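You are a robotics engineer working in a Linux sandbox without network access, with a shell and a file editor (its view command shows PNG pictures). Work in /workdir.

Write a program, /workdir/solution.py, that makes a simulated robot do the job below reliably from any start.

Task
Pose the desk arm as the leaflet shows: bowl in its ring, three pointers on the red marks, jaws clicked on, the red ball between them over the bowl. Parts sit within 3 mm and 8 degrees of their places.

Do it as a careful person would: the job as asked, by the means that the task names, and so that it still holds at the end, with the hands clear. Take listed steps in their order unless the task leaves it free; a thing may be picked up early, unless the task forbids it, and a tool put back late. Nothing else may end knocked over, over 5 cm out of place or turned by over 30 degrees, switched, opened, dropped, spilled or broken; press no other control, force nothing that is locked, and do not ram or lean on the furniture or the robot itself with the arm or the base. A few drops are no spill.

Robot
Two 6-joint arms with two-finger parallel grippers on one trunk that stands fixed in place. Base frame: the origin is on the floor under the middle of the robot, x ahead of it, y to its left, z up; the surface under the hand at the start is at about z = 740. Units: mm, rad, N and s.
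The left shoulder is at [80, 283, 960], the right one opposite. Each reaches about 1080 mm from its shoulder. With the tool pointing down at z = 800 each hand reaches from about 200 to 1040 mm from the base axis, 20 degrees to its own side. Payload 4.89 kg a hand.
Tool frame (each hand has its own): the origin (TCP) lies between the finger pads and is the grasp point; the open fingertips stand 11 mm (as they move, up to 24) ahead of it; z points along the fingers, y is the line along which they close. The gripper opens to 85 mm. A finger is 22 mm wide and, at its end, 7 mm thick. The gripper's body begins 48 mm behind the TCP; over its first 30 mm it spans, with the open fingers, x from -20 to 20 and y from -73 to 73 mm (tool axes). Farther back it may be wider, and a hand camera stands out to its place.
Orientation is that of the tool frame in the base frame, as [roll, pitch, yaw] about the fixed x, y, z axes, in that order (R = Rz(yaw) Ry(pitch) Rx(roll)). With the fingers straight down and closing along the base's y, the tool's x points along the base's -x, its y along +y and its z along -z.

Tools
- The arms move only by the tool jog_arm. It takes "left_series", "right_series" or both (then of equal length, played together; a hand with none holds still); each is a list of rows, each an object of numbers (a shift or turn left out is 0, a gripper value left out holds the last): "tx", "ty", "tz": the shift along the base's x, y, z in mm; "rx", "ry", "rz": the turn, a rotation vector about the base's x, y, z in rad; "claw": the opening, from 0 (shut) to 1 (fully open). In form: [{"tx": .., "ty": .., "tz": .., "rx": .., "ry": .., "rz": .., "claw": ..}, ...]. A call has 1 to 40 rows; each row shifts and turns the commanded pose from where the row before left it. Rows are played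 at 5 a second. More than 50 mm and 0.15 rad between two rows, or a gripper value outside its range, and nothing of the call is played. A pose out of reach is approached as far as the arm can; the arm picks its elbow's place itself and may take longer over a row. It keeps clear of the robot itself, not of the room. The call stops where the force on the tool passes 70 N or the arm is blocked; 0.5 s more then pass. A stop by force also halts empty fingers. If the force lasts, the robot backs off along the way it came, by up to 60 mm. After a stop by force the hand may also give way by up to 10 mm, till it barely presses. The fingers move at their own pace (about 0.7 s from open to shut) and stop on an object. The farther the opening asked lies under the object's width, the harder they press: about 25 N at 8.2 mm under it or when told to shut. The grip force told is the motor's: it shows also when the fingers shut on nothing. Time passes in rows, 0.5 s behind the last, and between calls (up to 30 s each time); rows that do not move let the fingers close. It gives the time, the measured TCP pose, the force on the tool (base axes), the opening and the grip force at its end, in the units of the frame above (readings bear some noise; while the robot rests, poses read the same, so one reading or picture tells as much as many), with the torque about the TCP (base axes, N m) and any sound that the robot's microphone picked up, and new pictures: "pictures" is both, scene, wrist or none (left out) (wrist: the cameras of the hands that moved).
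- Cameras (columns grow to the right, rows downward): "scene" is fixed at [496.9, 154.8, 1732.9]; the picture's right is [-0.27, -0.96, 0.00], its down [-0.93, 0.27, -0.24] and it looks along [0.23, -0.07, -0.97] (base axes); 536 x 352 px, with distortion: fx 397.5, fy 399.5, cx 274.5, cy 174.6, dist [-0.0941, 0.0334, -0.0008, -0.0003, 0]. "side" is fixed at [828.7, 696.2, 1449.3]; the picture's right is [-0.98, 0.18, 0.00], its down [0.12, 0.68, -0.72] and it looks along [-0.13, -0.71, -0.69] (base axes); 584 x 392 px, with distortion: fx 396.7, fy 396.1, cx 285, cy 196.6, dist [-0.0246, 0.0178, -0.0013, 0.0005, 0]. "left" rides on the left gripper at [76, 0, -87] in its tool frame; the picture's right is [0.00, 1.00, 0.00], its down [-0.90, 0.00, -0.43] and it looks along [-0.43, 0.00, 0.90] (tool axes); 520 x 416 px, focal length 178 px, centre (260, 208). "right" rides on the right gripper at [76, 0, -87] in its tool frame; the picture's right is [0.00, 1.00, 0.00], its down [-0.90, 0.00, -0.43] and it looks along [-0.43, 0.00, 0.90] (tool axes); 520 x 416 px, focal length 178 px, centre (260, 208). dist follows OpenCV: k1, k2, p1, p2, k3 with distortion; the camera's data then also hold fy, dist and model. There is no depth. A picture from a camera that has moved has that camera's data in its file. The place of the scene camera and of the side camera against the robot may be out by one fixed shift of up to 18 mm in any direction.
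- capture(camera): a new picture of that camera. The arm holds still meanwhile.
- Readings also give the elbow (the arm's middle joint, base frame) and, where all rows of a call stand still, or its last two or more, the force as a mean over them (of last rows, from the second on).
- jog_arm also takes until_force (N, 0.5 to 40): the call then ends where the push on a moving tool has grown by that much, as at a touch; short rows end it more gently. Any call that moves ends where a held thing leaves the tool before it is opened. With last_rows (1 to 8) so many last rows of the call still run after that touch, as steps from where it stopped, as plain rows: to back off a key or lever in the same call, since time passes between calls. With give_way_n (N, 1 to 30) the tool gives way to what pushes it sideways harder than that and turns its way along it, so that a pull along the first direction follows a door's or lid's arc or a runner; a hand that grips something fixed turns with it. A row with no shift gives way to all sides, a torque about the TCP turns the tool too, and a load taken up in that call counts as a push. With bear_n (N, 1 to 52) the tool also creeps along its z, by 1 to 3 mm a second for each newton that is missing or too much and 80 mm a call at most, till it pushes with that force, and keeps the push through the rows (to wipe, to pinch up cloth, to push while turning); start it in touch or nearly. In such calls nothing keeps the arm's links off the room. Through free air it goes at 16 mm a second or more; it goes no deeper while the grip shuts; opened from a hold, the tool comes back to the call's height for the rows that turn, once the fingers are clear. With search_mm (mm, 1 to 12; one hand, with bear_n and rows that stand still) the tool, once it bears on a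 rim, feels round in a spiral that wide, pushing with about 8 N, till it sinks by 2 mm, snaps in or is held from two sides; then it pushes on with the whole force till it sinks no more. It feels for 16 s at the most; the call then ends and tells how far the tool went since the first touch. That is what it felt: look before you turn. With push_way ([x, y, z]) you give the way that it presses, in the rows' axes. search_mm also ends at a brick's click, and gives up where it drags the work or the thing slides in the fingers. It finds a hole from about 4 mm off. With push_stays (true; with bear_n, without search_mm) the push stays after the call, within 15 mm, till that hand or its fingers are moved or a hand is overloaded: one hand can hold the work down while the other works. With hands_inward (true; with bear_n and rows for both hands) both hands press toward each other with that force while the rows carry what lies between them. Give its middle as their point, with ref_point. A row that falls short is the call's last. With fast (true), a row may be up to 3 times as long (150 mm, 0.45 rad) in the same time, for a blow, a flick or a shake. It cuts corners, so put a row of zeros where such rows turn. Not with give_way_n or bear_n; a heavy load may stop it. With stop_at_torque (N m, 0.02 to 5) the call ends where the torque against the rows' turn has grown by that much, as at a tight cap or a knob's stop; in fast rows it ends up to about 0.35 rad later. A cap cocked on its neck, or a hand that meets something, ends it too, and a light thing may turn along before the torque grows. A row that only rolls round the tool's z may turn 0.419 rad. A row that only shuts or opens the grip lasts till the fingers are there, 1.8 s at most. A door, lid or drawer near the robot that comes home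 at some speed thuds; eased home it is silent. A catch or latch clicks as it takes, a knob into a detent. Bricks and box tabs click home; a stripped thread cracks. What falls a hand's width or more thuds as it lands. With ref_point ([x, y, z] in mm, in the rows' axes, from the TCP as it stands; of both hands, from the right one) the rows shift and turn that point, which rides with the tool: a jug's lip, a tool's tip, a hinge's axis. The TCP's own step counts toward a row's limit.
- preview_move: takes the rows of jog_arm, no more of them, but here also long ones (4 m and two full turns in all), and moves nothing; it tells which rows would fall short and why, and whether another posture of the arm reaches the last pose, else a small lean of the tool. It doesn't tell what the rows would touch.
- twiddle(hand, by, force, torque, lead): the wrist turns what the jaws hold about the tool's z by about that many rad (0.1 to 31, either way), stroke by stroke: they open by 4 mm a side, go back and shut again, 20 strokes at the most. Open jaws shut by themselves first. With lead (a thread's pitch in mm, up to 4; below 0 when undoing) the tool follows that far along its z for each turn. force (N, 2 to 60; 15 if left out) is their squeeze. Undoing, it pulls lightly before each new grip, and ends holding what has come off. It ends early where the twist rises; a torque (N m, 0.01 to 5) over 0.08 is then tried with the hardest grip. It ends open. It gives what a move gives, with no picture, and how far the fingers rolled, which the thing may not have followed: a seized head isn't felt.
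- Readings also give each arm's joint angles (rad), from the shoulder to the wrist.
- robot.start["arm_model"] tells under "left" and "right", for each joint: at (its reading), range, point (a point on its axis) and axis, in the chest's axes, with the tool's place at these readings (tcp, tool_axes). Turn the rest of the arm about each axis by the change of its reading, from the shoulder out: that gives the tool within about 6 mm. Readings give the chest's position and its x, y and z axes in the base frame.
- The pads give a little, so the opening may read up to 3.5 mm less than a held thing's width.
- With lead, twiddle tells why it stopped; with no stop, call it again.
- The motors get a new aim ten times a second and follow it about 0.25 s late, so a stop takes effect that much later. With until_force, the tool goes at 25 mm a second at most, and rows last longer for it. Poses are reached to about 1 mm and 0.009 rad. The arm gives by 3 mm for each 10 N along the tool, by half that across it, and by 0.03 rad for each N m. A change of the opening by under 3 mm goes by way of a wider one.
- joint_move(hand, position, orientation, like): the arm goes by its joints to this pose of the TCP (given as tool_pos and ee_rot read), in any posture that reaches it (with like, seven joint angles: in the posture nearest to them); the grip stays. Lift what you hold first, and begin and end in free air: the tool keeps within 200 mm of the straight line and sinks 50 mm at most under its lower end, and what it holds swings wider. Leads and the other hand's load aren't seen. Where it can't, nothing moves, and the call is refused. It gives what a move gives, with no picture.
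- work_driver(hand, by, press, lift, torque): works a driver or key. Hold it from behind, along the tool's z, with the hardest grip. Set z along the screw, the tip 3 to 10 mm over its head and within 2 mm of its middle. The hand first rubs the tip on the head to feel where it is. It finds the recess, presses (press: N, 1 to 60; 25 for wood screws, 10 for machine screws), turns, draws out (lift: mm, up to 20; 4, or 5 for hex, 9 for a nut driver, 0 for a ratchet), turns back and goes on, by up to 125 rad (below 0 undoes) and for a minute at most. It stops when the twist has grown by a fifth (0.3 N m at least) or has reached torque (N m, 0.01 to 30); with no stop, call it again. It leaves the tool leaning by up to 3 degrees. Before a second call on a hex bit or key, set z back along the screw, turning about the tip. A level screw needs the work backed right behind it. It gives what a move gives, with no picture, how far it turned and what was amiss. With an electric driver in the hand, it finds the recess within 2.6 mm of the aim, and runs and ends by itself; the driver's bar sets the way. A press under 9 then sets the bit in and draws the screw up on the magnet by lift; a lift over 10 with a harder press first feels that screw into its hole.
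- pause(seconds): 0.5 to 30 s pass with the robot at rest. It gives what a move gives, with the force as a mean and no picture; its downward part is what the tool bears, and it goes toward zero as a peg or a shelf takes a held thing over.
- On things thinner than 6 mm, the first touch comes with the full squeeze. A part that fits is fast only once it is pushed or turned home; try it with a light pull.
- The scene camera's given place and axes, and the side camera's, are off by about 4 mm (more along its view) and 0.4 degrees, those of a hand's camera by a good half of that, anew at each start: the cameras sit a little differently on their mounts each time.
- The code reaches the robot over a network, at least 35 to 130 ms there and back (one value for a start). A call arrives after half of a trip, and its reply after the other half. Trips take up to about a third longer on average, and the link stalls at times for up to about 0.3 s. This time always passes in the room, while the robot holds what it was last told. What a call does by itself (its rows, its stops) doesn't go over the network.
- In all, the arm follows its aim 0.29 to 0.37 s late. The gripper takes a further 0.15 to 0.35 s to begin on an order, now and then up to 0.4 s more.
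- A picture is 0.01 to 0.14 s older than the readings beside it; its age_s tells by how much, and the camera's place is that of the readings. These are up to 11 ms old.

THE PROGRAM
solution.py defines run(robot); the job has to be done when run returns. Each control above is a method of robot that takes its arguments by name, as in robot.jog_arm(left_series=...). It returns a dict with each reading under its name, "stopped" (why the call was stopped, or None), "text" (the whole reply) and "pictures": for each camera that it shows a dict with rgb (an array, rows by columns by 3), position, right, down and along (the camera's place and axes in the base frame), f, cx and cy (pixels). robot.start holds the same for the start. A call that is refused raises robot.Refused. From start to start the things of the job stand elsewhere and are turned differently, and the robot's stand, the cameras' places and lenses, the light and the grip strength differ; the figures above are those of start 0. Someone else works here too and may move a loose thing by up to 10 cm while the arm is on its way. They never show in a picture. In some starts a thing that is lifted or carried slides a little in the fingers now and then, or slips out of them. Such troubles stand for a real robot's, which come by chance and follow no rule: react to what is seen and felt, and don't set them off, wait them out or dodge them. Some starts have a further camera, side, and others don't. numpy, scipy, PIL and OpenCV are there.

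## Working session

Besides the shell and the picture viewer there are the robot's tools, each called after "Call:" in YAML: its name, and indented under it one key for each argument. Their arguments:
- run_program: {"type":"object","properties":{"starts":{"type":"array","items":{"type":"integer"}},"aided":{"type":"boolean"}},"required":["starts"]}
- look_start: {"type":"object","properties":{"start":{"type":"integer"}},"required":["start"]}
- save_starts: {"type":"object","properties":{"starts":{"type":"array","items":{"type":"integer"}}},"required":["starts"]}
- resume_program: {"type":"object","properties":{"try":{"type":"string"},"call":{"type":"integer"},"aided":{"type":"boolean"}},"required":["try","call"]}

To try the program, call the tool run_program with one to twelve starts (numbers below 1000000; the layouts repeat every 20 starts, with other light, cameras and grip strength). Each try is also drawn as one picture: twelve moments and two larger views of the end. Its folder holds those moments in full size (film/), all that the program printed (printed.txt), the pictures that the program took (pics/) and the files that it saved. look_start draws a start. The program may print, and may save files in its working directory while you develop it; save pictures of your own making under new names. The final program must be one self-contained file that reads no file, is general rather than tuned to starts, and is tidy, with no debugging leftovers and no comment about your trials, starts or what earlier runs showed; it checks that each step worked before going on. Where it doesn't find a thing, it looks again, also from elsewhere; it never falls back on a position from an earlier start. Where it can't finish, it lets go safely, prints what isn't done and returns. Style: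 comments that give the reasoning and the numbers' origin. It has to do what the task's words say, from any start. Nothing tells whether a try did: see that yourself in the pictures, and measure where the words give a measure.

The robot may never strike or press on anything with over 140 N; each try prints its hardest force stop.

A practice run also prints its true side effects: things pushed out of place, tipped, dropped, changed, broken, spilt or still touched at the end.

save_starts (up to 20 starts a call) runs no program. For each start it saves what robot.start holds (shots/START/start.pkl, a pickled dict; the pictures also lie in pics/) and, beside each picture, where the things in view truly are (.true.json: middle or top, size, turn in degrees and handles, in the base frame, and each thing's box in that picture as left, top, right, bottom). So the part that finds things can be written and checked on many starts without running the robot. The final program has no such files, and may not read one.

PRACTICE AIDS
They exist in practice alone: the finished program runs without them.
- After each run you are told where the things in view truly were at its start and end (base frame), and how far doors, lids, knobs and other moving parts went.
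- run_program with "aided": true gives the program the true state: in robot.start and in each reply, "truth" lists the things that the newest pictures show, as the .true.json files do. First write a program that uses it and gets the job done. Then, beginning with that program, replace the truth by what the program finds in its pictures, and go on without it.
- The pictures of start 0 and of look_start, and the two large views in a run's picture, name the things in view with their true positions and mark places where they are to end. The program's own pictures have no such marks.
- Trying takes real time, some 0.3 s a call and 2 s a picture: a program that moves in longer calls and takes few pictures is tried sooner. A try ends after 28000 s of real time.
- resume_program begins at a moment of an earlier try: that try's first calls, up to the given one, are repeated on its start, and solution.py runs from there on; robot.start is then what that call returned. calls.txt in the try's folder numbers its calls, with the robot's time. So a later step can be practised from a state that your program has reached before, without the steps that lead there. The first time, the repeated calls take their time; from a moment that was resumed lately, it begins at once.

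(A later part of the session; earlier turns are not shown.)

View /workdir/v/m.png

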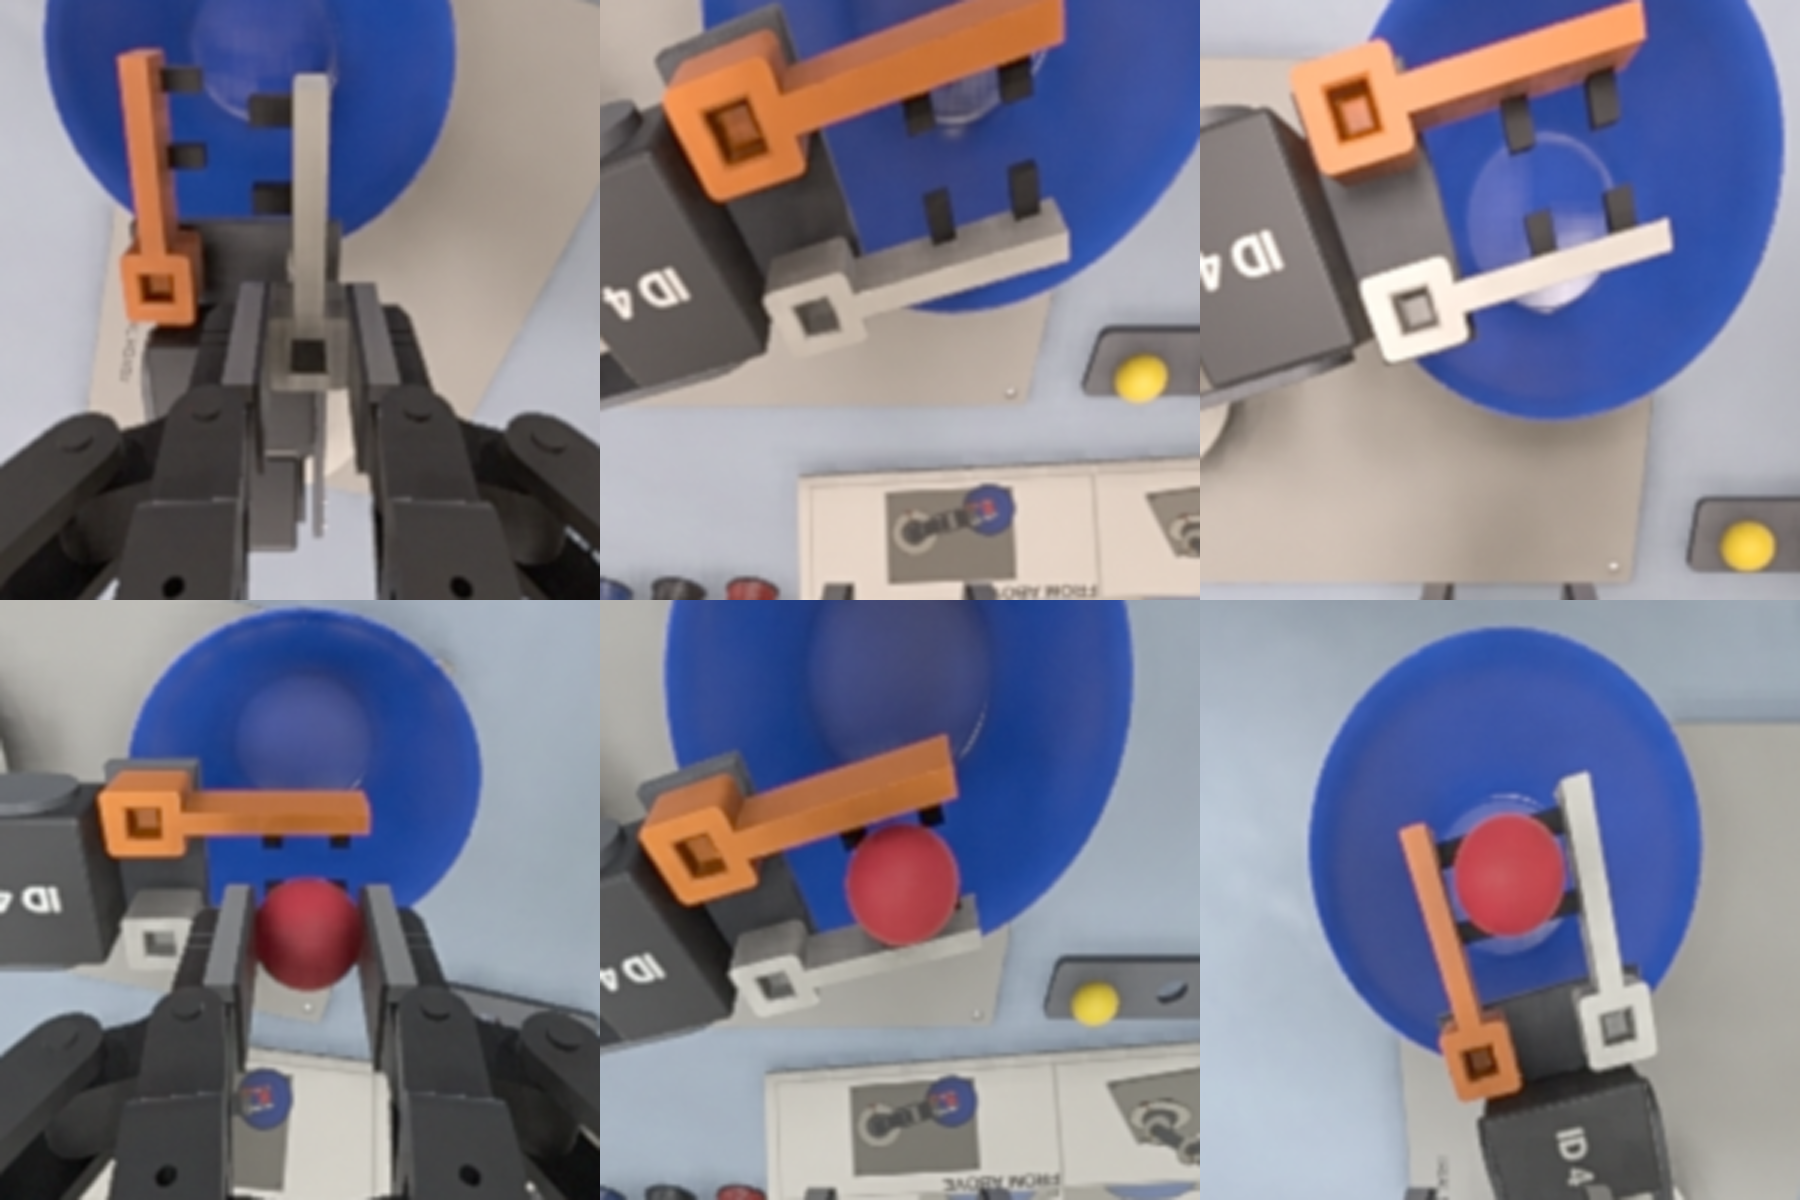

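```bash
cd /workdir; ls; ls runs; wc -l src/*; cat build.sh; cat src/a_head.py src/b_solid.py src/c_models.py
```

```text
D1.pkl
D2.pkl
D3.pkl
D4.pkl
J1.pkl
build.sh
dev.py
geo.py
ik.py
mont.py
old
pics
pm.py
runs
shots
solution.py
src
start0
t1.py
t10.py
t11.py
t12.py
t13.py
t14.py
t15.py
t16.py
t17.py
t2.py
t3.py
t4.py
t5.py
t6.py
t7.py
t8.py
t9.py
v
vt.py
002_start7
003_start7
004_start7
005_start7
006_start7
007_start7
008_start14
008_start5
008_start9
009_start7
010_start11
010_start14
010_start3
010_start8
   73 src/a_head.py
   79 src/b_solid.py
   77 src/c_models.py
  147 src/d_fit.py
   60 src/dbg.py
   63 src/e_spot.py
  132 src/f_hand.py
  396 src/g_job.py
 1027 total
#!/bin/bash
cd /workdir; cat src/{a_head,b_solid,c_models,d_fit,e_spot,f_hand,g_job}.py > solution.py
[ "$1" = final ] || cat src/dbg.py $2 >> solution.py
python3 -c "import solution" && wc -l solution.py
"""Pose the desk arm as its leaflet shows.

The steps keep the leaflet's order: bowl into its ring; upper arm, forearm and turntable to their red
marks; both jaws onto their posts; the red ball onto the jaws' pegs.

Things are found roughly by colour in pictures from the hand cameras, and then exactly by fitting the
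edges of a solid model to those pictures. The same fit calibrates the cameras on the fixed board,
measures what the fingers hold, and checks each step. Lengths are in mm, angles in degrees, poses are
4x4 matrices in the base frame.
"""
import itertools

import cv2
import numpy as np
from scipy.spatial import ConvexHull, cKDTree
from scipy.spatial.transform import Rotation

X, Y, Z = np.eye(3)


class Trouble(Exception):
    """A step did not work out; the message says why."""


# ---------------------------------------------------------------- geometry

def unit(v):
    return np.asarray(v, float) / np.linalg.norm(v)


def shift(x=0.0, y=0.0, z=0.0):
    pose = np.eye(4)
    pose[:3, 3] = x, y, z
    return pose


def turn(axis, degrees=1.0):
    pose = np.eye(4)
    pose[:3, :3] = Rotation.from_rotvec(np.radians(degrees) * np.asarray(axis, float)).as_matrix()
    return pose


def nudge(six):
    """A small change of pose: three shifts and a rotation vector in degrees."""
    return shift(*six[:3]) @ turn(six[3:])


def inverse(pose):
    return np.linalg.inv(pose)


def apply(pose, points):
    return np.asarray(points, float) @ pose[:3, :3].T + pose[:3, 3]


def heading(vector):
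    return np.degrees(np.arctan2(vector[1], vector[0]))


def angle_between(a, b):
    return np.degrees(np.arccos(np.clip(unit(a) @ unit(b), -1, 1)))


def wrap(degrees):
    return (degrees + 180) % 360 - 180


def gap(a, b):
    """Distance and angle between two poses."""
    angle = Rotation.from_matrix(a[:3, :3] @ b[:3, :3].T).magnitude()
    return np.linalg.norm(a[:3, 3] - b[:3, 3]), np.degrees(angle)


# ---------------------------------------------------------------- solid models

class Solid:
    """A convex piece of a part, given by its corners.

    edges: "all" (outline and creases), "outline", or "none" for a rough piece that is only in the way.
    """

    def __init__(self, corners, edges="all"):
        self.corners = np.asarray(corners, float)
        self.edges = edges
        hull = ConvexHull(self.corners)
        self.faces = hull.equations
        self.planes = np.unique(self.faces.round(5), axis=0)
        shared = [(f, g, k) for f, row in enumerate(hull.neighbors) for k, g in enumerate(row) if f < g]
        self.sides = np.array([(f, g) for f, g, _ in shared])
        self.ends = np.array([self.corners[np.delete(hull.simplices[f], k)] for f, _, k in shared])
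        bend = np.prod(self.faces[self.sides, :3], axis=1).sum(1)
        self.crease = (bend < 0.5) & (edges == "all")

    def seen_edges(self, eye):
        facing = (self.faces[:, :3] @ eye + self.faces[:, 3] > 0)[self.sides].sum(1)
        return self.ends[((facing == 1) | (facing == 2) & self.crease) & (self.edges != "none")]

    def hides(self, eye, points):
        """Whether the lines from the eye to the points meet this piece, with a margin if it is rough."""
        outside = self.planes[:, :3] @ eye + self.planes[:, 3] - (1.5 if self.edges == "none" else 0.05)
        rate = (points - eye) @ self.planes[:, :3].T + 1e-9
        cross = -outside / rate
        return np.where(rate < 0, cross, 0).max(1).clip(0) < np.where(rate > 0, cross, 1).min(1).clip(max=1)

    def clearance(self, points):
        """How far all the points lie beyond one of the faces: never more than their true distance."""
        return (points @ self.planes[:, :3].T + self.planes[:, 3]).min(0).max()


def clearance(solids, pose, scene):
    """A lower bound for the gap between posed solids and a scene, a list of (solids, pose)."""
    return min(max(a.clearance(apply(inverse(pose) @ other, b.corners)),
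                   b.clearance(apply(inverse(other) @ pose, a.corners)))
               for pieces, other in scene for a in solids for b in pieces)


def box(xs, ys, zs, edges="all"):
    return Solid(list(itertools.product(xs, ys, zs)), edges)


def circle(radius, centre=(0, 0), count=48):
    angles = np.linspace(0, 2 * np.pi, count, endpoint=False)
    return np.asarray(centre) + radius * np.column_stack([np.cos(angles), np.sin(angles)])


def slab(outline, zs, edges="all"):
    """An outline in the x-y plane, drawn out along z."""
    return Solid([(x, y, z) for x, y in outline for z in zs], edges)


def cheek(outline, ys, edges="all"):
    """An outline in the x-z plane, drawn out along y."""
    return Solid([(x, y, z) for x, z in outline for y in ys], edges)


def wedge(angle, tip, foot, width):
    """The outline of a pointer or mark on a dial, with its tip and foot at these radii."""
    along = np.array([np.cos(np.radians(angle)), np.sin(np.radians(angle))])
    across = np.array([-along[1], along[0]]) * width / 2
    return [tip * along, foot * along + across, foot * along - across]


def strap(length, radius):
    """The outline of a link with round ends."""
    return np.vstack([circle(radius, (x, 0), 20) for x in (0, length)])


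def lathed(profile, count=40):
    """A body round the z axis, from pairs of height and radius."""
    return Solid([(x, y, z) for z, radius in profile for x, y in circle(radius, count=count)], "outline")


# The sizes below were measured by fitting these solids to close pictures of the kit.
# The board's frame stands on the table under the turntable's axis. A link's frame has x along the
# link and y toward the dials. Pieces that touch are drawn 0.1 mm apart, so both keep their edges.

TABLE = 740
PLATE = 8
RING = np.array([-51.4, 192.1, PLATE])
FOLDED = np.array([-30.0, 0.0, 0.0])       # turntable, upper arm, forearm in the leaflet's first picture
MARKS = np.array([15.0, 45.0, 45.0])       # the same at the red marks
POST, LEDGE = np.array([86.1, 19.0]), -7.6  # the posts on the forearm, and the face that the jaws sit on

BOARD = [box((-107.1, 128.6), (-71.7, 251.6), (0, PLATE)),
         slab(circle(47.2, RING[:2]), (8.1, 12.5), "outline"),
         slab(circle(58), (29.4, 31.4)),
         slab(wedge(195, 44.1, 56.6, 13.2), (31.5, 31.6)),
         box((-30, 30), (-30, 30), (10, 27), "none")]
TURNTABLE = [slab(circle(32.9), (31.5, 39.2)),
             slab(wedge(90, 45.7, 31.9, 8.9), (31.9, 35.7)),
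             box((-16.1, 16.1), (-15.4, 15.4), (39.3, 83.3)),
             cheek(circle(30, (0, 70)), (16, 17.1))]
UPPER_ARM = [cheek(strap(100, 11.7), (18, 21)), cheek(strap(100, 11.7), (-21, -18)),
             box((45.4, 113.5), (-17.7, 17.7), (-13.4, 13.4)),
             cheek(circle(30, (100, 0)), (21.3, 22.4)),
             cheek(wedge(90, 23.6, 11.8, 10), (18.5, 20.5))]
FOREARM = [cheek(strap(55.3, 11.7), (23, 26)), cheek(strap(55.3, 11.7), (-26, -23)),
           box((36.5, 71.7), (-22.7, 22.7), (-12.8, 12.8)),
           box((71.8, 97.9), (-29.8, 29.8), (-12.4, LEDGE)),
           cheek(wedge(90, 23.6, 11.8, 10), (23.3, 25.7)),
           box((82.2, 90), (15.1, 22.9), (-7.5, 3.3), "outline"),
           box((82.2, 90), (-22.9, -15.1), (-7.5, 3.3), "outline")]
# To keep clear of: the table, the balls' tray with the yellow and the green one, and a sloping face
# behind which the leaflet's easel stands.
SURROUNDINGS = [box((-900, 900), (-900, 900), (-50, 0), "none"), box((78, 122), (285, 435), (0, 4), "none"),
                *(slab(circle(13, (100, y), 12), (4, 31), "none") for y in (310, 410)),
                cheek(((135, 0), (255, 265), (400, 265), (400, 0)), (60, 550), "none")]

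BOWL = [lathed(((0, 31), (12, 43.1), (30, 52.5), (52, 60.3), (75.9, 66.9)))]
BALL_RADIUS = 13
BALL = [lathed([(-13.1 * np.cos(a), 13.1 * np.sin(a)) for a in np.radians(np.arange(5, 180, 10))], 36)]


def jaw(peg_side):
    """Hub, mouth of its square hole, blade and two pegs; the origin is at the hole's lower end."""
    return [box((-10, 10), (-9, 9), (0, 16)),
            box((-4.5, 4.5), (-4.5, 4.5), (16.1, 16.15), "outline"),
            box((10.1, 58), (-3, 3), (0, 16)),
            *(box((x - 3, x + 3), (3.1 * peg_side, 12.2 * peg_side), (0.1, 6), "outline") for x in (32.6, 51.6))]


def desk_arm(board, joints):
    """The three moving links as a scene."""
    turntable = board @ turn(Z, 90 + joints[0])
    upper = turntable @ shift(z=70) @ turn(Y, -joints[1])
    return [(TURNTABLE, turntable), (UPPER_ARM, upper), (FOREARM, upper @ shift(100) @ turn(Y, joints[2]))]


def forearm(board, joints):
    return desk_arm(board, joints)[-1][1]


def fingertip(opening):
    """How far the tips stand ahead of the TCP: they swing on 57 mm links (felt out on the table)."""
    return 24.2 - 57 + np.sqrt(57 ** 2 - (opening / 2 - 5.5) ** 2)


def gripper(opening):
    """Body, wrist, camera, fingers and their links in the tool's frame."""
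    tip, half = fingertip(opening), opening / 2
    finger = ((half, tip), (half + 7.5, tip), (half + 9, tip - 16), (half + 14, tip - 24), (half + 14, tip - 38),
              (half, tip - 38))
    links = ((half + 1, tip - 38), (half + 33, tip - 40), (76, -70), (58, -100), (3, -75))
    return [box((-38, 38), (-44, 44), (-140, -62), "none"), box((-20, 20), (-40, 40), (-70, -48), "none"),
            box((-50, 50), (-50, 50), (-260, -140), "none"), box((38, 104), (-24, 24), (-130, -92), "none"),
            *(Solid([(x, side * y, z) for x in (-width, width) for y, z in outline], "none")
              for width, outline in ((11, finger), (20, links)) for side in (-1, 1))]
```

```bash
cd /workdir; cat src/d_fit.py src/e_spot.py src/f_hand.py
```

```text
# ---------------------------------------------------------------- pictures and model fits

class View:
    """One picture of a hand camera, with the hand's state at that moment."""

    def __init__(self, picture, tool, opening, mount):
        self.rgb = cv2.GaussianBlur(picture["rgb"].astype(np.float32), (0, 0), 0.6)
        self.focal = picture["f"]
        # The given centre counts from the picture's corner, array indices from a pixel's middle.
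        self.centre = np.array([picture["cx"], picture["cy"]]) - 0.5
        self.given = np.eye(4)
        self.given[:3] = np.column_stack([picture[k] for k in ("right", "down", "along", "position")])
        self.tool, self.gripper, self.mount = tool, gripper(opening), mount

    @property
    def camera(self):
        """The given camera pose with the hand's calibration applied."""
        return self.given @ nudge(self.mount)

    def project(self, points, camera=None):
        local = apply(inverse(self.camera if camera is None else camera), points)
        return self.centre + self.focal * local[..., :2] / np.maximum(local[..., 2:], 1e-3)

    def rays(self, pixels):
        flat = (np.asarray(pixels, float) - self.centre) / self.focal
        rays = np.concatenate([flat, np.ones_like(flat[..., :1])], -1) @ self.camera[:3, :3].T
        return rays / np.linalg.norm(rays, axis=-1, keepdims=True)

    def on_level(self, pixels, z):
        """Where the pixels' rays meet the level plane at height z."""
        eye, rays = self.camera[:3, 3], self.rays(pixels)
        return eye + rays * ((z - eye[2]) / rays[..., 2:])

    def inside(self, pixels, margin=4):
        return ((pixels > margin) & (pixels < np.array(self.rgb.shape[1::-1]) - margin)).all(-1)

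    def colours(self, pixels):
        return cv2.remap(self.rgb, pixels.astype(np.float32), None, cv2.INTER_CUBIC,
                         borderMode=cv2.BORDER_REPLICATE)


class Edges:
    """Points on the edges that a scene should show in a view, and where the picture has them.

    A scene is a list of (solids, pose). Only the first `fitted` entries give points; the rest, and
    the gripper, just hide them.
    """

    def __init__(self, view, camera, scene, fitted, reach):
        self.view = view
        pieces = [(k, solid, pose) for k, (solids, pose) in enumerate(scene + [(view.gripper, view.tool)])
                  for solid in solids]
        rows = [self.sample(view, camera, n, *piece) for n, piece in enumerate(pieces) if piece[0] < fitted]
        piece, self.part, self.local, world, self.normal = map(np.concatenate, zip(*rows))
        pixels = view.project(world, camera)
        keep = np.flatnonzero(view.inside(pixels))
        for n, (_, solid, pose) in enumerate(pieces):
            back = inverse(pose)
            keep = keep[(piece[keep] == n) | ~solid.hides(apply(back, camera[:3, 3]), apply(back, world[keep]))]
        keep = keep[~self.crowded(pixels[keep], self.normal[keep], max(3.2, reach))]
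        self.part, self.local, self.normal = self.part[keep], self.local[keep], self.normal[keep]
        self.offset, self.weight = self.search(pixels[keep], reach)
        self.found = pixels[keep] + self.offset[:, None] * self.normal

    @staticmethod
    def sample(view, camera, number, part, solid, pose):
        """Points about 2.5 pixels apart along a piece's edges, with the edges' normals in the picture."""
        ends = solid.seen_edges(apply(inverse(pose), camera[:3, 3]))
        ends = ends[apply(inverse(camera) @ pose, ends)[..., 2].min(1) > 15]
        run = np.diff(view.project(apply(pose, ends), camera), axis=1)[:, 0]
        length = np.linalg.norm(run, axis=1) + 1e-9
        counts = np.minimum(length / 2.5 + 0.7, 150).astype(int)
        edge = np.repeat(np.arange(len(ends)), counts)
        share = (np.arange(len(edge)) - np.repeat(np.cumsum(counts) - counts, counts) + 0.5) / counts[edge]
        local = ends[edge, 0] + share[:, None] * (ends[edge, 1] - ends[edge, 0])
        normal = (run[:, ::-1] * [1, -1] / length[:, None])[edge]
        return np.full(len(edge), number), np.full(len(edge), part), local, apply(pose, local), normal

    @staticmethod
    def crowded(pixels, normal, radius):
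        """Parallel edges within the search's reach get mixed up, and under 3 pixels apart they merge."""
        crowd = np.zeros(len(pixels), bool)
        i, j = cKDTree(pixels).query_pairs(radius, output_type="ndarray").T
        apart = np.abs(((pixels[i] - pixels[j]) * normal[i]).sum(1))
        near = (np.abs((normal[i] * normal[j]).sum(1)) > 0.9) & (apart > 0.8)
        crowd[i[near]] = crowd[j[near]] = True
        return crowd

    def search(self, pixels, reach):
        """The offset of the best colour step along each normal, and a weight for its contrast."""
        if not len(pixels):
            return np.zeros(0), np.zeros(0)
        steps = np.arange(-reach - 1, reach + 1.1, 0.5)
        line = pixels[:, None] + steps[:, None] * self.normal[:, None]
        along = self.normal[:, None, ::-1] * [1, -1]
        colours = sum(self.view.colours(line + k * along) for k in (-1, 0, 1)) / 3
        slope = np.linalg.norm(colours[:, 2:] - colours[:, :-2], axis=2)
        before, here, after = slope[:, :-2], slope[:, 1:-1], slope[:, 2:]
        peaks = np.where((here >= before) & (here > after), here, 0)
        best = np.argmax(np.sqrt(peaks) * np.exp(-(steps[2:-2] / reach) ** 2), axis=1)
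        before, here, after, peak = (a[np.arange(len(best)), best] for a in (before, here, after, peaks))
        fine = 0.25 * (after - before) / np.maximum(2 * here - before - after, 1e-6)
        # Grain and soft shadows give steps of up to 4 grey levels a pixel; from 16 on an edge is clear.
        return steps[2:-2][best] + fine.clip(-0.25, 0.25), ((peak - 4) / 12).clip(0, 1)

    def misses(self, camera, scene):
        """How far, in pixels, the scene's edges lie from those found."""
        poses = np.array([pose for _, pose in scene])[self.part]
        world = np.einsum("nij,nj->ni", poses[:, :3, :3], self.local) + poses[:, :3, 3]
        return ((self.view.project(world, camera) - self.found) * self.normal).sum(1)


def fit(views, scene, guess, spread, hiding=(), reaches=(6, 4, 2.5, 2, 2), camera=None):
    """Adjust the numbers `guess` till the edges of scene(numbers) lie on those in the views.

    spread is how far each number may plausibly be off, reaches how many pixels each round searches.
    With camera(view, numbers), the numbers may also move the cameras. Returns the numbers and the
    share of the model's edge points that found an edge within a pixel.
    """
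    guess, spread, hiding = np.array(guess, float), np.array(spread, float), list(hiding)
    camera = camera or (lambda view, numbers: view.camera)

    def look(numbers, reach):
        parts = scene(numbers)
        return [Edges(view, camera(view, numbers), parts + hiding, len(parts), reach) for view in views]

    def misses(numbers):
        parts = scene(numbers)
        return np.concatenate([e.misses(camera(e.view, numbers), parts) for e in edges])

    numbers = guess.copy()
    for reach in reaches:
        edges = look(numbers, reach)
        contrast = np.concatenate([e.weight for e in edges])
        miss = misses(numbers)
        slopes = np.column_stack([(misses(numbers + d) - miss) / 0.01 for d in 0.01 * np.eye(len(guess))])
        step = np.zeros(len(guess))
        for scale in (reach / 2, reach / 3, reach / 4, reach / 4):
            weight = contrast / (1 + ((miss + slopes @ step) / scale) ** 2) ** 2
            normal = slopes.T @ (weight[:, None] * slopes) + np.diag(spread ** -2)
            step = -np.linalg.solve(normal, slopes.T @ (weight * miss) + (numbers - guess) / spread ** 2)
        numbers += step
    hits = np.concatenate([(np.abs(e.offset) < 1) & (e.weight > 0.15) for e in look(numbers, 2)])
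    return numbers, hits.sum() / max(len(hits), 20)



# ---------------------------------------------------------------- finding things by colour and shape

def paleness(rgb):
    """High on white and on the warm grey plate; as low on black and on strong colours as on the bluish
    table. A camera's colour cast only adds a constant to it."""
    pale = np.log(rgb[..., 0] + 10) - 0.75 * np.log(rgb[..., 2] + 10)
    return np.where(rgb.min(-1) > 0.55 * rgb.max(-1), pale, np.percentile(pale, 35))


def tint(hue, width):
    """A measure that is high where a picture has a strong colour of about this hue."""
    def likeness(rgb):
        hsv = cv2.cvtColor(rgb, cv2.COLOR_RGB2HSV)
        return hsv[..., 1] ** 2 * np.exp(-(wrap(hsv[..., 0] - hue) / width) ** 2) * (hsv[..., 2] > 35)
    return likeness


class Thing:
    """A part to be found.

    shades: how high `measure` is on each of its solids, where the table has 0. height: the level of
    what is seen from above. rests: how it may lie on a surface. pitch: mm to a pixel of the search.
    """

    def __init__(self, name, solids, measure, shades, height, rests=(np.eye(4),), yaw_step=360, pitch=1.5):
        self.name, self.solids, self.measure, self.shades = name, solids, measure, shades
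        self.height, self.rests, self.yaw_step, self.pitch = height, rests, yaw_step, pitch
        self.pose = None

    def stencil(self, pose):
        """The thing from above, and a mask for the band along its edges; both centred on the origin."""
        corners = [apply(pose, solid.corners) for solid in self.solids]
        half = int(max(np.abs(c[:, :2]).max() for c in corners) / self.pitch) + 6
        shape = np.zeros((2 * half + 1, 2 * half + 1), np.float32)
        for points, shade in sorted(zip(corners, self.shades), key=lambda pair: pair[0][:, 2].max()):
            outline = cv2.convexHull(np.int32(16 * (points[:, :2] / self.pitch + half)))
            cv2.fillConvexPoly(shape, outline, shade, shift=4)
        mask = np.float32(cv2.morphologyEx(shape, cv2.MORPH_GRADIENT, np.ones((9, 9))) > 0)
        shape = cv2.GaussianBlur(shape, (0, 0), 0.8)
        shape = mask * (shape - np.average(shape, weights=mask))
        return shape / np.sqrt((shape ** 2).sum() * mask.sum()), mask / mask.sum()

    def spot(self, view, centre, radius):
        """Likely poses within a square on the table, best first, by correlation with its stencil."""
        steps = np.arange(-radius, radius, self.pitch)
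        xs, ys = np.meshgrid(centre[0] + steps, centre[1] + steps)
        pixels = view.project(np.dstack([xs, ys, np.full_like(xs, TABLE + self.height)]))
        seen = view.inside(pixels, 0)
        top = self.measure(view.colours(pixels).clip(0, 255))
        top = np.where(seen, top, np.percentile(top, 35)).astype(np.float32)
        poses = [turn(Z, yaw) @ rest for rest in self.rests for yaw in range(0, 360, self.yaw_step)]
        best, which = np.zeros(top.shape), np.zeros(top.shape, int)
        for n, (shape, mask) in enumerate(map(self.stencil, poses)):
            variance = cv2.filter2D(top ** 2, -1, mask) - cv2.filter2D(top, -1, mask) ** 2
            # The added 0.05 keeps faint shadows on the bare table from scoring.
            score = seen * cv2.filter2D(top, -1, shape) / np.sqrt(variance + 0.05 ** 2)
            which[score > best] = n
            best = np.maximum(best, score)
        peaks = np.argwhere((best > 0.4) & (best == cv2.dilate(best, np.ones((25, 25)))))
        peaks = peaks[np.argsort(-best[tuple(peaks.T)])]
        return [shift(xs[r, c], ys[r, c], TABLE) @ poses[which[r, c]] for r, c in peaks]


# ---------------------------------------------------------------- the robot's hands

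DOWN = turn(Y, 180)            # fingers down, closing along y, the camera on the robot's side
CAMERA = (76, 0, -87)          # the hand camera in the tool frame
FULL_OPENING = 85
SHIFTS, TURNS = ("tx", "ty", "tz"), ("rx", "ry", "rz")


def tool_pose(point, yaw=0.0, lean=0.0):
    """Fingers down at a point, the camera looking along yaw; lean tips the fingers that way too."""
    return shift(*point) @ turn(Z, yaw) @ turn(Y, -lean) @ DOWN


def pinch(point, width, yaw=0.0, lean=0.0):
    """The tool pose whose fingertips end at a point when they hold something of this width."""
    return tool_pose(point, yaw, lean) @ shift(z=-fingertip(width))


def viewpoint(target, yaw, lean, distance):
    """The tool pose whose camera is `distance` from the target and has it clear of the fingers."""
    return tool_pose(target, yaw, lean) @ shift(z=-distance) @ shift(*np.negative(CAMERA))


class Link:
    """The robot and its latest readings; not every reply brings all of them."""

    def __init__(self, robot):
        self.robot, self.readings, self.heard = robot, dict(robot.start), ""

    def call(self, control, **arguments):
        try:
            reply = getattr(self.robot, control)(**arguments)
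        except self.robot.Refused as refusal:
            raise Trouble(f"{control} was refused: {refusal}") from None
        self.readings.update(reply)
        self.heard += "".join(line for line in reply["text"].splitlines() if line.startswith("heard"))
        return reply


class Hand:
    def __init__(self, link, side):
        self.link, self.side = link, side
        self.sign = 1 if side == "left" else -1
        self.mount = np.zeros(6)       # the camera's calibration, shared with all its views
        self.board = None              # where this hand finds the board; the hands differ by a millimetre

    def reading(self, name):
        return np.array(self.link.readings[f"{self.side}_{name}"], float)

    @property
    def pose(self):
        pose = shift(*self.reading("tool_pos"))
        pose[:3, :3] = Rotation.from_euler("xyz", self.reading("ee_rot")).as_matrix()
        return pose

    @property
    def opening(self):
        return float(self.reading("opening"))

    def roll(self, pose):
        """The turn about the vertical, counted without passing the wrist's stop behind the hand."""
        middle = -20 * self.sign
        (a, b), (c, d) = (pose @ inverse(DOWN))[:2, :2]
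        return middle + wrap(heading((a + d, c - b)) - middle)

    def rows(self, poses, step, degrees):
        """Rows of at most `step` mm and `degrees` that go straight from pose to pose."""
        rows = []
        for start, goal in zip([self.pose, *poses], poses):
            roll = self.roll(goal) - self.roll(start)
            tilt = Rotation.from_matrix((turn(Z, -roll) @ goal @ inverse(start))[:3, :3]).as_rotvec()
            way = goal[:3, 3] - start[:3, 3]
            count = 1 + int(max(np.linalg.norm(way) / step, (abs(roll) + np.degrees(np.linalg.norm(tilt))) / degrees))
            stages = [Rotation.from_rotvec(Z * np.radians(roll) * t) * Rotation.from_rotvec(tilt * t)
                      for t in np.linspace(0, 1, count + 1)]
            rows += [dict(zip(SHIFTS + TURNS, map(float, np.r_[way / count, (b * a.inv()).as_rotvec()])))
                     for a, b in zip(stages, stages[1:])]
        return rows

    def play(self, rows, **options):
        """Play rows, and two still ones so that the readings settle. Returns why it stopped, if it did."""
        rows = rows + [{}, {}]
        for first in range(0, len(rows), 40):
            reply = self.link.call("jog_arm", **{f"{self.side}_series": rows[first:first + 40]}, **options)
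            if reply["stopped"]:
                return reply["stopped"]
        return None

    def move(self, *poses, step=40, **options):
        stopped = self.play(self.rows(poses, step, 7.5), **options)
        distance, angle = gap(self.pose, poses[-1])
        if stopped or distance > 12 or angle > 5:
            raise Trouble(f"the {self.side} hand ended {distance:.0f} mm from its aim: {stopped or 'out of reach'}")

    def slide(self, way, **options):
        """One small shift. Returns why it stopped, if it did."""
        return self.play([dict(zip(SHIFTS, map(float, way)))], **options)

    def settle(self, pose, within=0.4):
        """Take out the millimetre or so that friction in the robot's joints leaves after a move."""
        for _ in range(5):
            miss = pose[:3, 3] - self.pose[:3, 3]
            if np.linalg.norm(miss) < within:
                return
            self.slide(0.7 * miss)

    def route(self, goal):
        """Up, across and down. The raised desk arm is 171 mm high, and the fingers end 24 mm under the TCP."""
        return [shift(z=max(0, TABLE + 225 - pose[2, 3])) @ pose for pose in (self.pose, goal)] + [goal]

    def reaches(self, *poses):
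        reply = self.link.call("preview_move", **{f"{self.side}_series": self.rows(poses, 400, 60)})
        return "every row is in reach" in reply["text"]

    def grip(self, opening):
        """Open to this width, or with 0 squeeze. Returns the width that the fingers stopped at."""
        self.play([{"claw": opening / FULL_OPENING}])
        return self.opening

    def force(self):
        """The force on the resting tool as a mean, since one reading has 0.5 N of noise."""
        self.play([{}] * 4)
        return self.reading("force")

    def look(self):
        picture = self.link.call("capture", camera=self.side)["pictures"][self.side]
        return View(picture, self.pose, self.opening, self.mount)

    def park(self):
        self.move(*self.route(tool_pose((340, 560 * self.sign, TABLE + 290))))
```

```bash
cd /workdir; sed -n 1,330p src/g_job.py
```

```text
# ---------------------------------------------------------------- what is known of the bench

GOOD_FIT = 0.68                # a right fit finds 0.8 to 1 of its edge points, a wrong one under 0.55
WIDE = (12, 8, 6, 4, 3, 2, 2)  # search reaches for a rough guess
# Camera yaw and lean for a close look at a part, in the order of choice.
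LOOKS = ((0, 30), (-90, 0), (0, 0), (60, 30), (-90, 30), (90, 0), (-45, 15), (150, 0), (-150, 0))


class Bench:
    """The board, the desk arm and the loose parts, and the ways of looking at them."""

    def __init__(self, robot):
        self.link = Link(robot)
        self.left, self.right = Hand(self.link, "left"), Hand(self.link, "right")
        self.hand = self.left
        self.joints = FOLDED.copy()
        self.bowl = Thing("bowl", BOWL, tint(225, 20), (1,), 70, pitch=3)
        self.orange = Thing("orange jaw", jaw(-1), tint(22, 12), (1, 0, 1, 0, 0), 16, yaw_step=6)
        self.white = Thing("white jaw", jaw(1), paleness, (1, 0, 1, -0.2, -0.2), 16, yaw_step=6)
        self.ball = Thing("red ball", BALL, tint(355, 12), (1,), 17, rests=[shift(z=BALL_RADIUS)])

    @property
    def board(self):
        return self.hand.board

    def place(self, thing):
        """Where a part belongs, as the desk arm stands now."""
        if thing is self.bowl:
            return self.board @ shift(*RING)
        ledge = forearm(self.board, self.joints) @ shift(POST[0], 0, LEDGE)
        if thing is self.ball:
            # It rests on four peg corners, 6 mm up and 9.4 mm from the middle between them.
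            return ledge @ shift(42.1, 0, 6 + np.sqrt(BALL_RADIUS ** 2 - 9.4 ** 2))
        return ledge @ shift(y=POST[1] if thing is self.orange else -POST[1])

    def parts(self, but=None):
        things = (self.bowl, self.orange, self.white, self.ball)
        return [(thing.solids, thing.pose) for thing in things if thing.pose is not None and thing is not but]

    def scene(self, but=None):
        return [(BOARD, self.board)] + desk_arm(self.board, self.joints) + self.parts(but)

    def clear(self, poses, opening, margin, but=None):
        """Whether the gripper keeps this margin to everything known at all these poses."""
        solids, obstacles = gripper(opening), self.scene(but) + [(SURROUNDINGS, self.board)]
        return all(clearance(solids, pose, obstacles) > margin for pose in poses)

    def look_at(self, target, distance, ways, count):
        """Pictures of a point from the first `count` ways (yaw and lean on the board) that are free."""
        hand, views = self.hand, []
        for yaw, lean in ways:
            pose = viewpoint(target, heading(self.board[:, 0]) + yaw, lean, distance)
            descent = [shift(z=z) @ pose for z in (0, 35, 70, 110)]
            if len(views) < count and self.clear(descent, hand.opening, 15) and hand.reaches(*hand.route(pose)):
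                hand.move(*hand.route(pose))
                views.append(hand.look())
        return views

    def overviews(self, y):
        """Pictures of the table from high up, one by one; each shows about 550 by 1100 mm of it."""
        for x, aside, lean in ((610, 0, 8), (520, -120, 0), (760, 100, 20), (640, 250, 8), (640, -250, 8)):
            route = self.hand.route(viewpoint((x, y + aside, TABLE), 0, lean, 480))
            if self.hand.reaches(*route):
                self.hand.move(*route)
                yield self.hand.look()

    def use(self, hand):
        """Work with this hand from now on; the other one waits out of the way."""
        if hand is not self.hand:
            self.hand.park()
            other, self.hand = self.hand, hand
        else:
            other = None
        if hand.board is None:
            hand.grip(40)
            guesses = itertools.chain([other.board] if other and other.board is not None else [], self.board_guesses())
            if not any(map(self.calibrate, guesses)):
                hand.board = None
                raise Trouble("the board was not found")

    def board_guesses(self):
        stencil = BOARD[:2] + [slab(circle(41, RING[:2]), (12, 13))]
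        plate = Thing("board", stencil, paleness, (1, 0.2, 1), PLATE, yaw_step=3, pitch=4)
        for view in self.overviews(-30):
            for guess in plate.spot(view, (700, -50), 480)[:3]:
                numbers, share = fit([view], lambda n: [(BOARD, guess @ shift(n[0], n[1]) @ turn(Z, n[2]))],
                                     (0, 0, 0), (10, 10, 3), desk_arm(guess, self.joints))
                if share > 0.55:
                    yield guess @ shift(*numbers[:2]) @ turn(Z, numbers[2])

    def calibrate(self, guess):
        """Fit the camera's mount, the board and the joints together. Views from all round part the
        mount's sideways error from the board's place; upright and leaning ones its depth from the height."""
        self.hand.board = guess
        middle = apply(guess, (10, 90, 40))
        views = [view for distance, ways in ((250, [(0, 0), (0, 12)]), (190, [(-30, 40), (-10, 35), (10, 30)]),
                                             (200, [(-110, 5), (-80, 10), (-60, 20)]),
                                             (200, [(110, 5), (80, 10), (60, 20)]), (190, [(45, 35), (20, 35)]))
                 for view in self.look_at(middle, distance, ways, 1)]
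        if len(views) < 3:
            return False

        def scene(numbers):
            board = guess @ shift(*numbers[6:9]) @ turn(Z, numbers[9])
            return [(BOARD, board)] + desk_arm(board, numbers[10:])

        numbers, share = fit(views, scene, np.r_[np.zeros(10), self.joints], [4] * 3 + [0.5] * 3 + [8, 8, 1, 2, 3, 3, 3],
                             self.parts(), WIDE, lambda view, numbers: view.given @ nudge(numbers[:6]))
        if share > GOOD_FIT:
            self.hand.mount[:], self.hand.board, self.joints = numbers[:6], scene(numbers)[0][1], numbers[10:]
        return share > GOOD_FIT

    def read_joints(self, views, spread=5, reaches=WIDE):
        hiding = [(BOARD, self.board)] + self.parts()
        joints, share = fit(views, lambda n: desk_arm(self.board, n), self.joints, [spread] * 3, hiding, reaches)
        if share < 0.6:
            raise Trouble("the desk arm was not made out")
        self.joints = joints

    def measure_joints(self):
        """The shoulder and elbow show best from the dials' side, the turntable from above."""
        middle = apply(forearm(self.board, self.joints), (10, 0, 0))
        across = self.joints[0]
        self.read_joints(self.look_at(middle, 180, [(across + d, lean) for lean in (50, 35) for d in (0, -25, 25)], 1)
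                         + self.look_at(middle, 170, [(across + d, lean) for lean in (0, 15) for d in (-90, 0)], 1))

    def fit_thing(self, thing, views, guess, spread, reaches=(8, 5, 3, 2, 2)):
        """The pose of a part near a guess, free by `spread` along and about its own axes, and the fit's share."""
        numbers, share = fit(views, lambda n: [(thing.solids, guess @ nudge(n))], np.zeros(6), spread,
                             self.scene(but=thing), reaches)
        return guess @ nudge(numbers), share

    def examine(self, thing, guess):
        """Two close looks at where a part is thought to be. Sets its pose, and tells whether it is there."""
        thing.pose = guess
        middle = apply(guess, np.vstack([solid.corners for solid in thing.solids]).mean(0))
        views = self.look_at(middle, 240 if thing is self.bowl else 140, LOOKS, 2)
        spread = {self.bowl: (6, 6, 4, 2, 2, 0.01), self.ball: (6, 6, 6, 0.01, 0.01, 0.01)}.get(thing, (6, 6, 4, 3, 3, 6))
        spotted = (pose for view in views[::-1] for pose in thing.spot(view, middle, 160)[:2])
        for start in itertools.chain([guess], spotted) if len(views) == 2 else ():
            pose, share = self.fit_thing(thing, views, start, spread)
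            if share > GOOD_FIT:
                thing.pose = pose
                return True
        thing.pose = None
        return False

    def find(self, thing):
        """Look where a part was last, then over the whole table."""
        if thing.pose is not None and self.examine(thing, thing.pose):
            return
        centre = apply(self.board, (-60, -100 if thing is self.bowl else 250, 0))
        for view in self.overviews(centre[1]):
            guesses = [pose for pose in thing.spot(view, centre, 400) if apply(inverse(self.board), pose[:3, 3])[0] < 260]
            if any(self.examine(thing, guess) for guess in guesses[:2]):
                return
        raise Trouble(f"the {thing.name} was not found")


# ---------------------------------------------------------------- the job

class Job(Bench):
    def __init__(self, robot):
        super().__init__(robot)
        self.held = None           # the part in the fingers
        self.in_hand = np.eye(4)   # its pose in the tool frame
        self.trail = []            # the tool poses by which it has come

    def still_there(self, thing):
        """Someone may have moved the part since it was found."""
        pose, share = self.fit_thing(thing, [self.hand.look()], thing.pose, (1, 1, 0.3, 0.1, 0.1, 1), (4, 2, 2))
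        return share > 0.55 and gap(pose, thing.pose)[0] < 2.5

    def pick(self, thing, grips, opening, width):
        """Take a part with the first of the grips (tool poses on it) that is free and in reach."""
        hand = self.hand
        for grip in grips:
            down = thing.pose @ grip
            above = down @ shift(z=-45)
            if self.clear([down, above, shift(z=50) @ above], opening, 0.5, but=thing) and hand.reaches(*hand.route(above), down):
                break
        else:
            raise Trouble(f"there is no room to take hold of the {thing.name}")
        hand.grip(opening)
        hand.move(*hand.route(above))
        if not self.still_there(thing):
            raise Trouble(f"the {thing.name} has moved")
        hand.move(down, step=5, until_force=4)
        if not self.still_there(thing):
            raise Trouble(f"the {thing.name} has moved")
        hand.settle(down)
        if abs(hand.grip(0) - width) > 2.5:
            raise Trouble(f"the fingers shut to {hand.opening:.0f} mm on the {thing.name}")
        self.held, self.in_hand, self.trail = thing, inverse(hand.pose) @ thing.pose, [hand.pose]

    def check_hold(self):
        """Measure how the part sits in the fingers: it may have slid along the pads or swung between them."""
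        thing, view = self.held, self.hand.look()
        pads = self.hand.pose @ shift(z=16)
        spread = (4, 1, 4, 4, 8, 3) if thing is self.bowl else (4, 0.5, 4, 0.5, 8, 0.5)

        def pose(numbers):
            return pads @ nudge(numbers) @ shift(z=-16) @ self.in_hand

        share, numbers = 0, None
        for sag, swing in ((0, 0), (-4, 0), (4, 0), (0, 10), (0, -10), (0, 22), (0, -22)):
            trial = fit([view], lambda n: [(thing.solids, pose(n))], (0, 0, 0, sag * (thing is self.bowl), swing, 0),
                        spread, self.scene(but=thing), WIDE[1:])
            if trial[1] > share:
                numbers, share = trial
            if share > 0.82:
                break
        if share < GOOD_FIT:
            raise Trouble(f"the {thing.name} does not sit right in the fingers")
        thing.pose = pose(numbers)
        self.in_hand = inverse(self.hand.pose) @ thing.pose

    def holding_at(self, pose):
        """The tool pose that puts the held part at this pose."""
        return pose @ inverse(self.in_hand)

    def carry(self, *poses):
        way = [self.holding_at(pose) for pose in poses]
        self.hand.move(*way, step=25)
        self.trail += way

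    def release(self, opening):
        hand = self.hand
        if self.held:
            self.held.pose, self.held = hand.pose @ self.in_hand, None
        hand.grip(opening)
        hand.move(hand.pose @ shift(z=-50), step=10)

    def move_bowl(self):
        """Pinch the rim, with the fingers along the wall's 15 degree slope, and go round the board's front."""
        self.use(self.right)
        hand, bowl = self.hand, self.bowl
        bowl.pose = shift(*bowl.pose[:3, 3])
        rim = shift(-63.5, 0, 69) @ turn(Y, -15) @ turn(Z, 90) @ DOWN
        self.pick(bowl, [turn(Z, side) @ rim for side in (0, 30, -30, 60, -60)], 30, 3)
        x, y, z = apply(inverse(self.board), bowl.pose[:3, 3])
        near = np.hypot(x - RING[0], y - RING[1]) < 90
        way = [(x, y)] + ([] if near else [(min(x, -140), y), (-140, RING[1])]) + [RING[:2]]
        self.carry(*(shift(*apply(self.board, (x, y, 30))) for x, y in way))
        for height in (10, 3):
            self.check_hold()
            upright = shift(*self.place(bowl)[:3, 3]) @ turn(Z, heading(bowl.pose[:, 0]))
            self.carry(shift(z=height) @ upright)
        hand.settle(self.holding_at(shift(z=height) @ upright))
        self.lower(self.holding_at(upright), 4, 3)
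        self.release(20)

    def lower(self, pose, beyond, force):
        """Go down through a pose in small steps, keeping over it, till a touch. Returns the height left."""
        hand, free, self.link.heard = self.hand, self.hand.force()[2], ""
        while (miss := pose[:3, 3] - hand.pose[:3, 3])[2] < beyond:
            step = np.clip(-miss[2] / 3, 0.5, 1.5)
            if hand.slide([*0.6 * miss[:2], -step]):
                raise Trouble("the part left the fingers")
            if "snap" in self.link.heard or hand.reading("force")[2] - free > force - 1 and hand.force()[2] - free > force:
                break
        return hand.pose[2, 3] - pose[2, 3]

    def bowl_placed(self):
        self.find(self.bowl)
        return gap(self.bowl.pose, self.place(self.bowl))[0] < 1.8 and angle_between(self.bowl.pose[:3, 2], Z) < 3

    def arm_posed(self):
        self.use(self.left)
        self.measure_joints()
        return np.abs(self.joints - MARKS).max() < 0.6

    def pose_arm(self):
        """Hold the forearm's block and lead it along the joints' arcs, one joint after the other.

        Pinched fore and aft, the block can't swing between the pads. With the jaws on there is no room
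        for that, but a pinch from the sides does for a small correction.
        """
        hand = self.hand
        stages = [np.where(done, MARKS, self.joints) for done in ((0, 1, 0), (0, 1, 1), (1, 1, 1))]
        grips = [(pinch((54.1, -lean / 3.5, -5.5 + lean / 5), 35, -90, lean), 42, 35) for lean in (0, 12, 24, 30)]
        grips += [(pinch((52, 0, -5), 52, 0, lean), 62, 52) for lean in (0, 20)]
        for grip, opening, width in grips:
            poses = [forearm(self.board, joints) @ grip for joints in [self.joints] + stages]
            above = poses[0] @ shift(z=-45)
            spare = [pose @ shift(z=d) for pose in poses for d in (-60, 0)]
            if self.clear([above, poses[0]], opening, 0.5) and hand.reaches(*hand.route(above), *spare):
                break
        else:
            raise Trouble("there is no way to take hold of the forearm")
        hand.grip(opening)
        hand.move(*hand.route(above))
        hand.settle(above)
        hand.move(poses[0], step=5, until_force=3)
        hand.settle(poses[0])
        if abs(hand.grip(0) - width) > 3:
            raise Trouble(f"the fingers shut to {hand.opening:.0f} mm on the forearm")
        for stage, within in zip(stages, (1, 1, 0.35)):
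            self.lead(stage, within)
        self.release(opening)

    def lead(self, goal, within):
        """The pads give, so the links lag by a few degrees: look after every 16 and make up for it."""
        hand = self.hand
        for _ in range(9):
            miss = goal - self.joints
            largest = np.abs(miss).max()
            if largest < within:
                return
            hold = inverse(forearm(self.board, self.joints)) @ hand.pose
            path = self.joints + np.outer(np.linspace(0, min(1, 16 / largest), 2 + int(min(largest, 16) / 2))[1:], miss)
            hand.move(*(forearm(self.board, joints) @ hold for joints in path), until_force=35)
            self.joints = path[-1]
            self.read_joints([hand.look()])

    def jaw_placed(self, jaw):
        self.find(jaw)
        distance, angle = gap(jaw.pose, self.place(jaw))
        return distance < 2 and angle < 5

    def bring(self, thing, goal):
        """Carry a part low to the bowl's far side, and only there up to the goal and across."""
        beyond = apply(self.board, (*1.55 * RING[:2], 45))
        station = shift(*beyond - goal[:3, 3]) @ goal
        self.carry(shift(z=45) @ thing.pose, station, shift(z=goal[2, 3] - beyond[2]) @ station, goal)

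    def mount_jaw(self, jaw):
        hand = self.hand
        self.pick(jaw, [pinch((2, 0, 3), 18, 180)], 30, 18)
        self.bring(jaw, shift(z=20) @ self.place(jaw))
```

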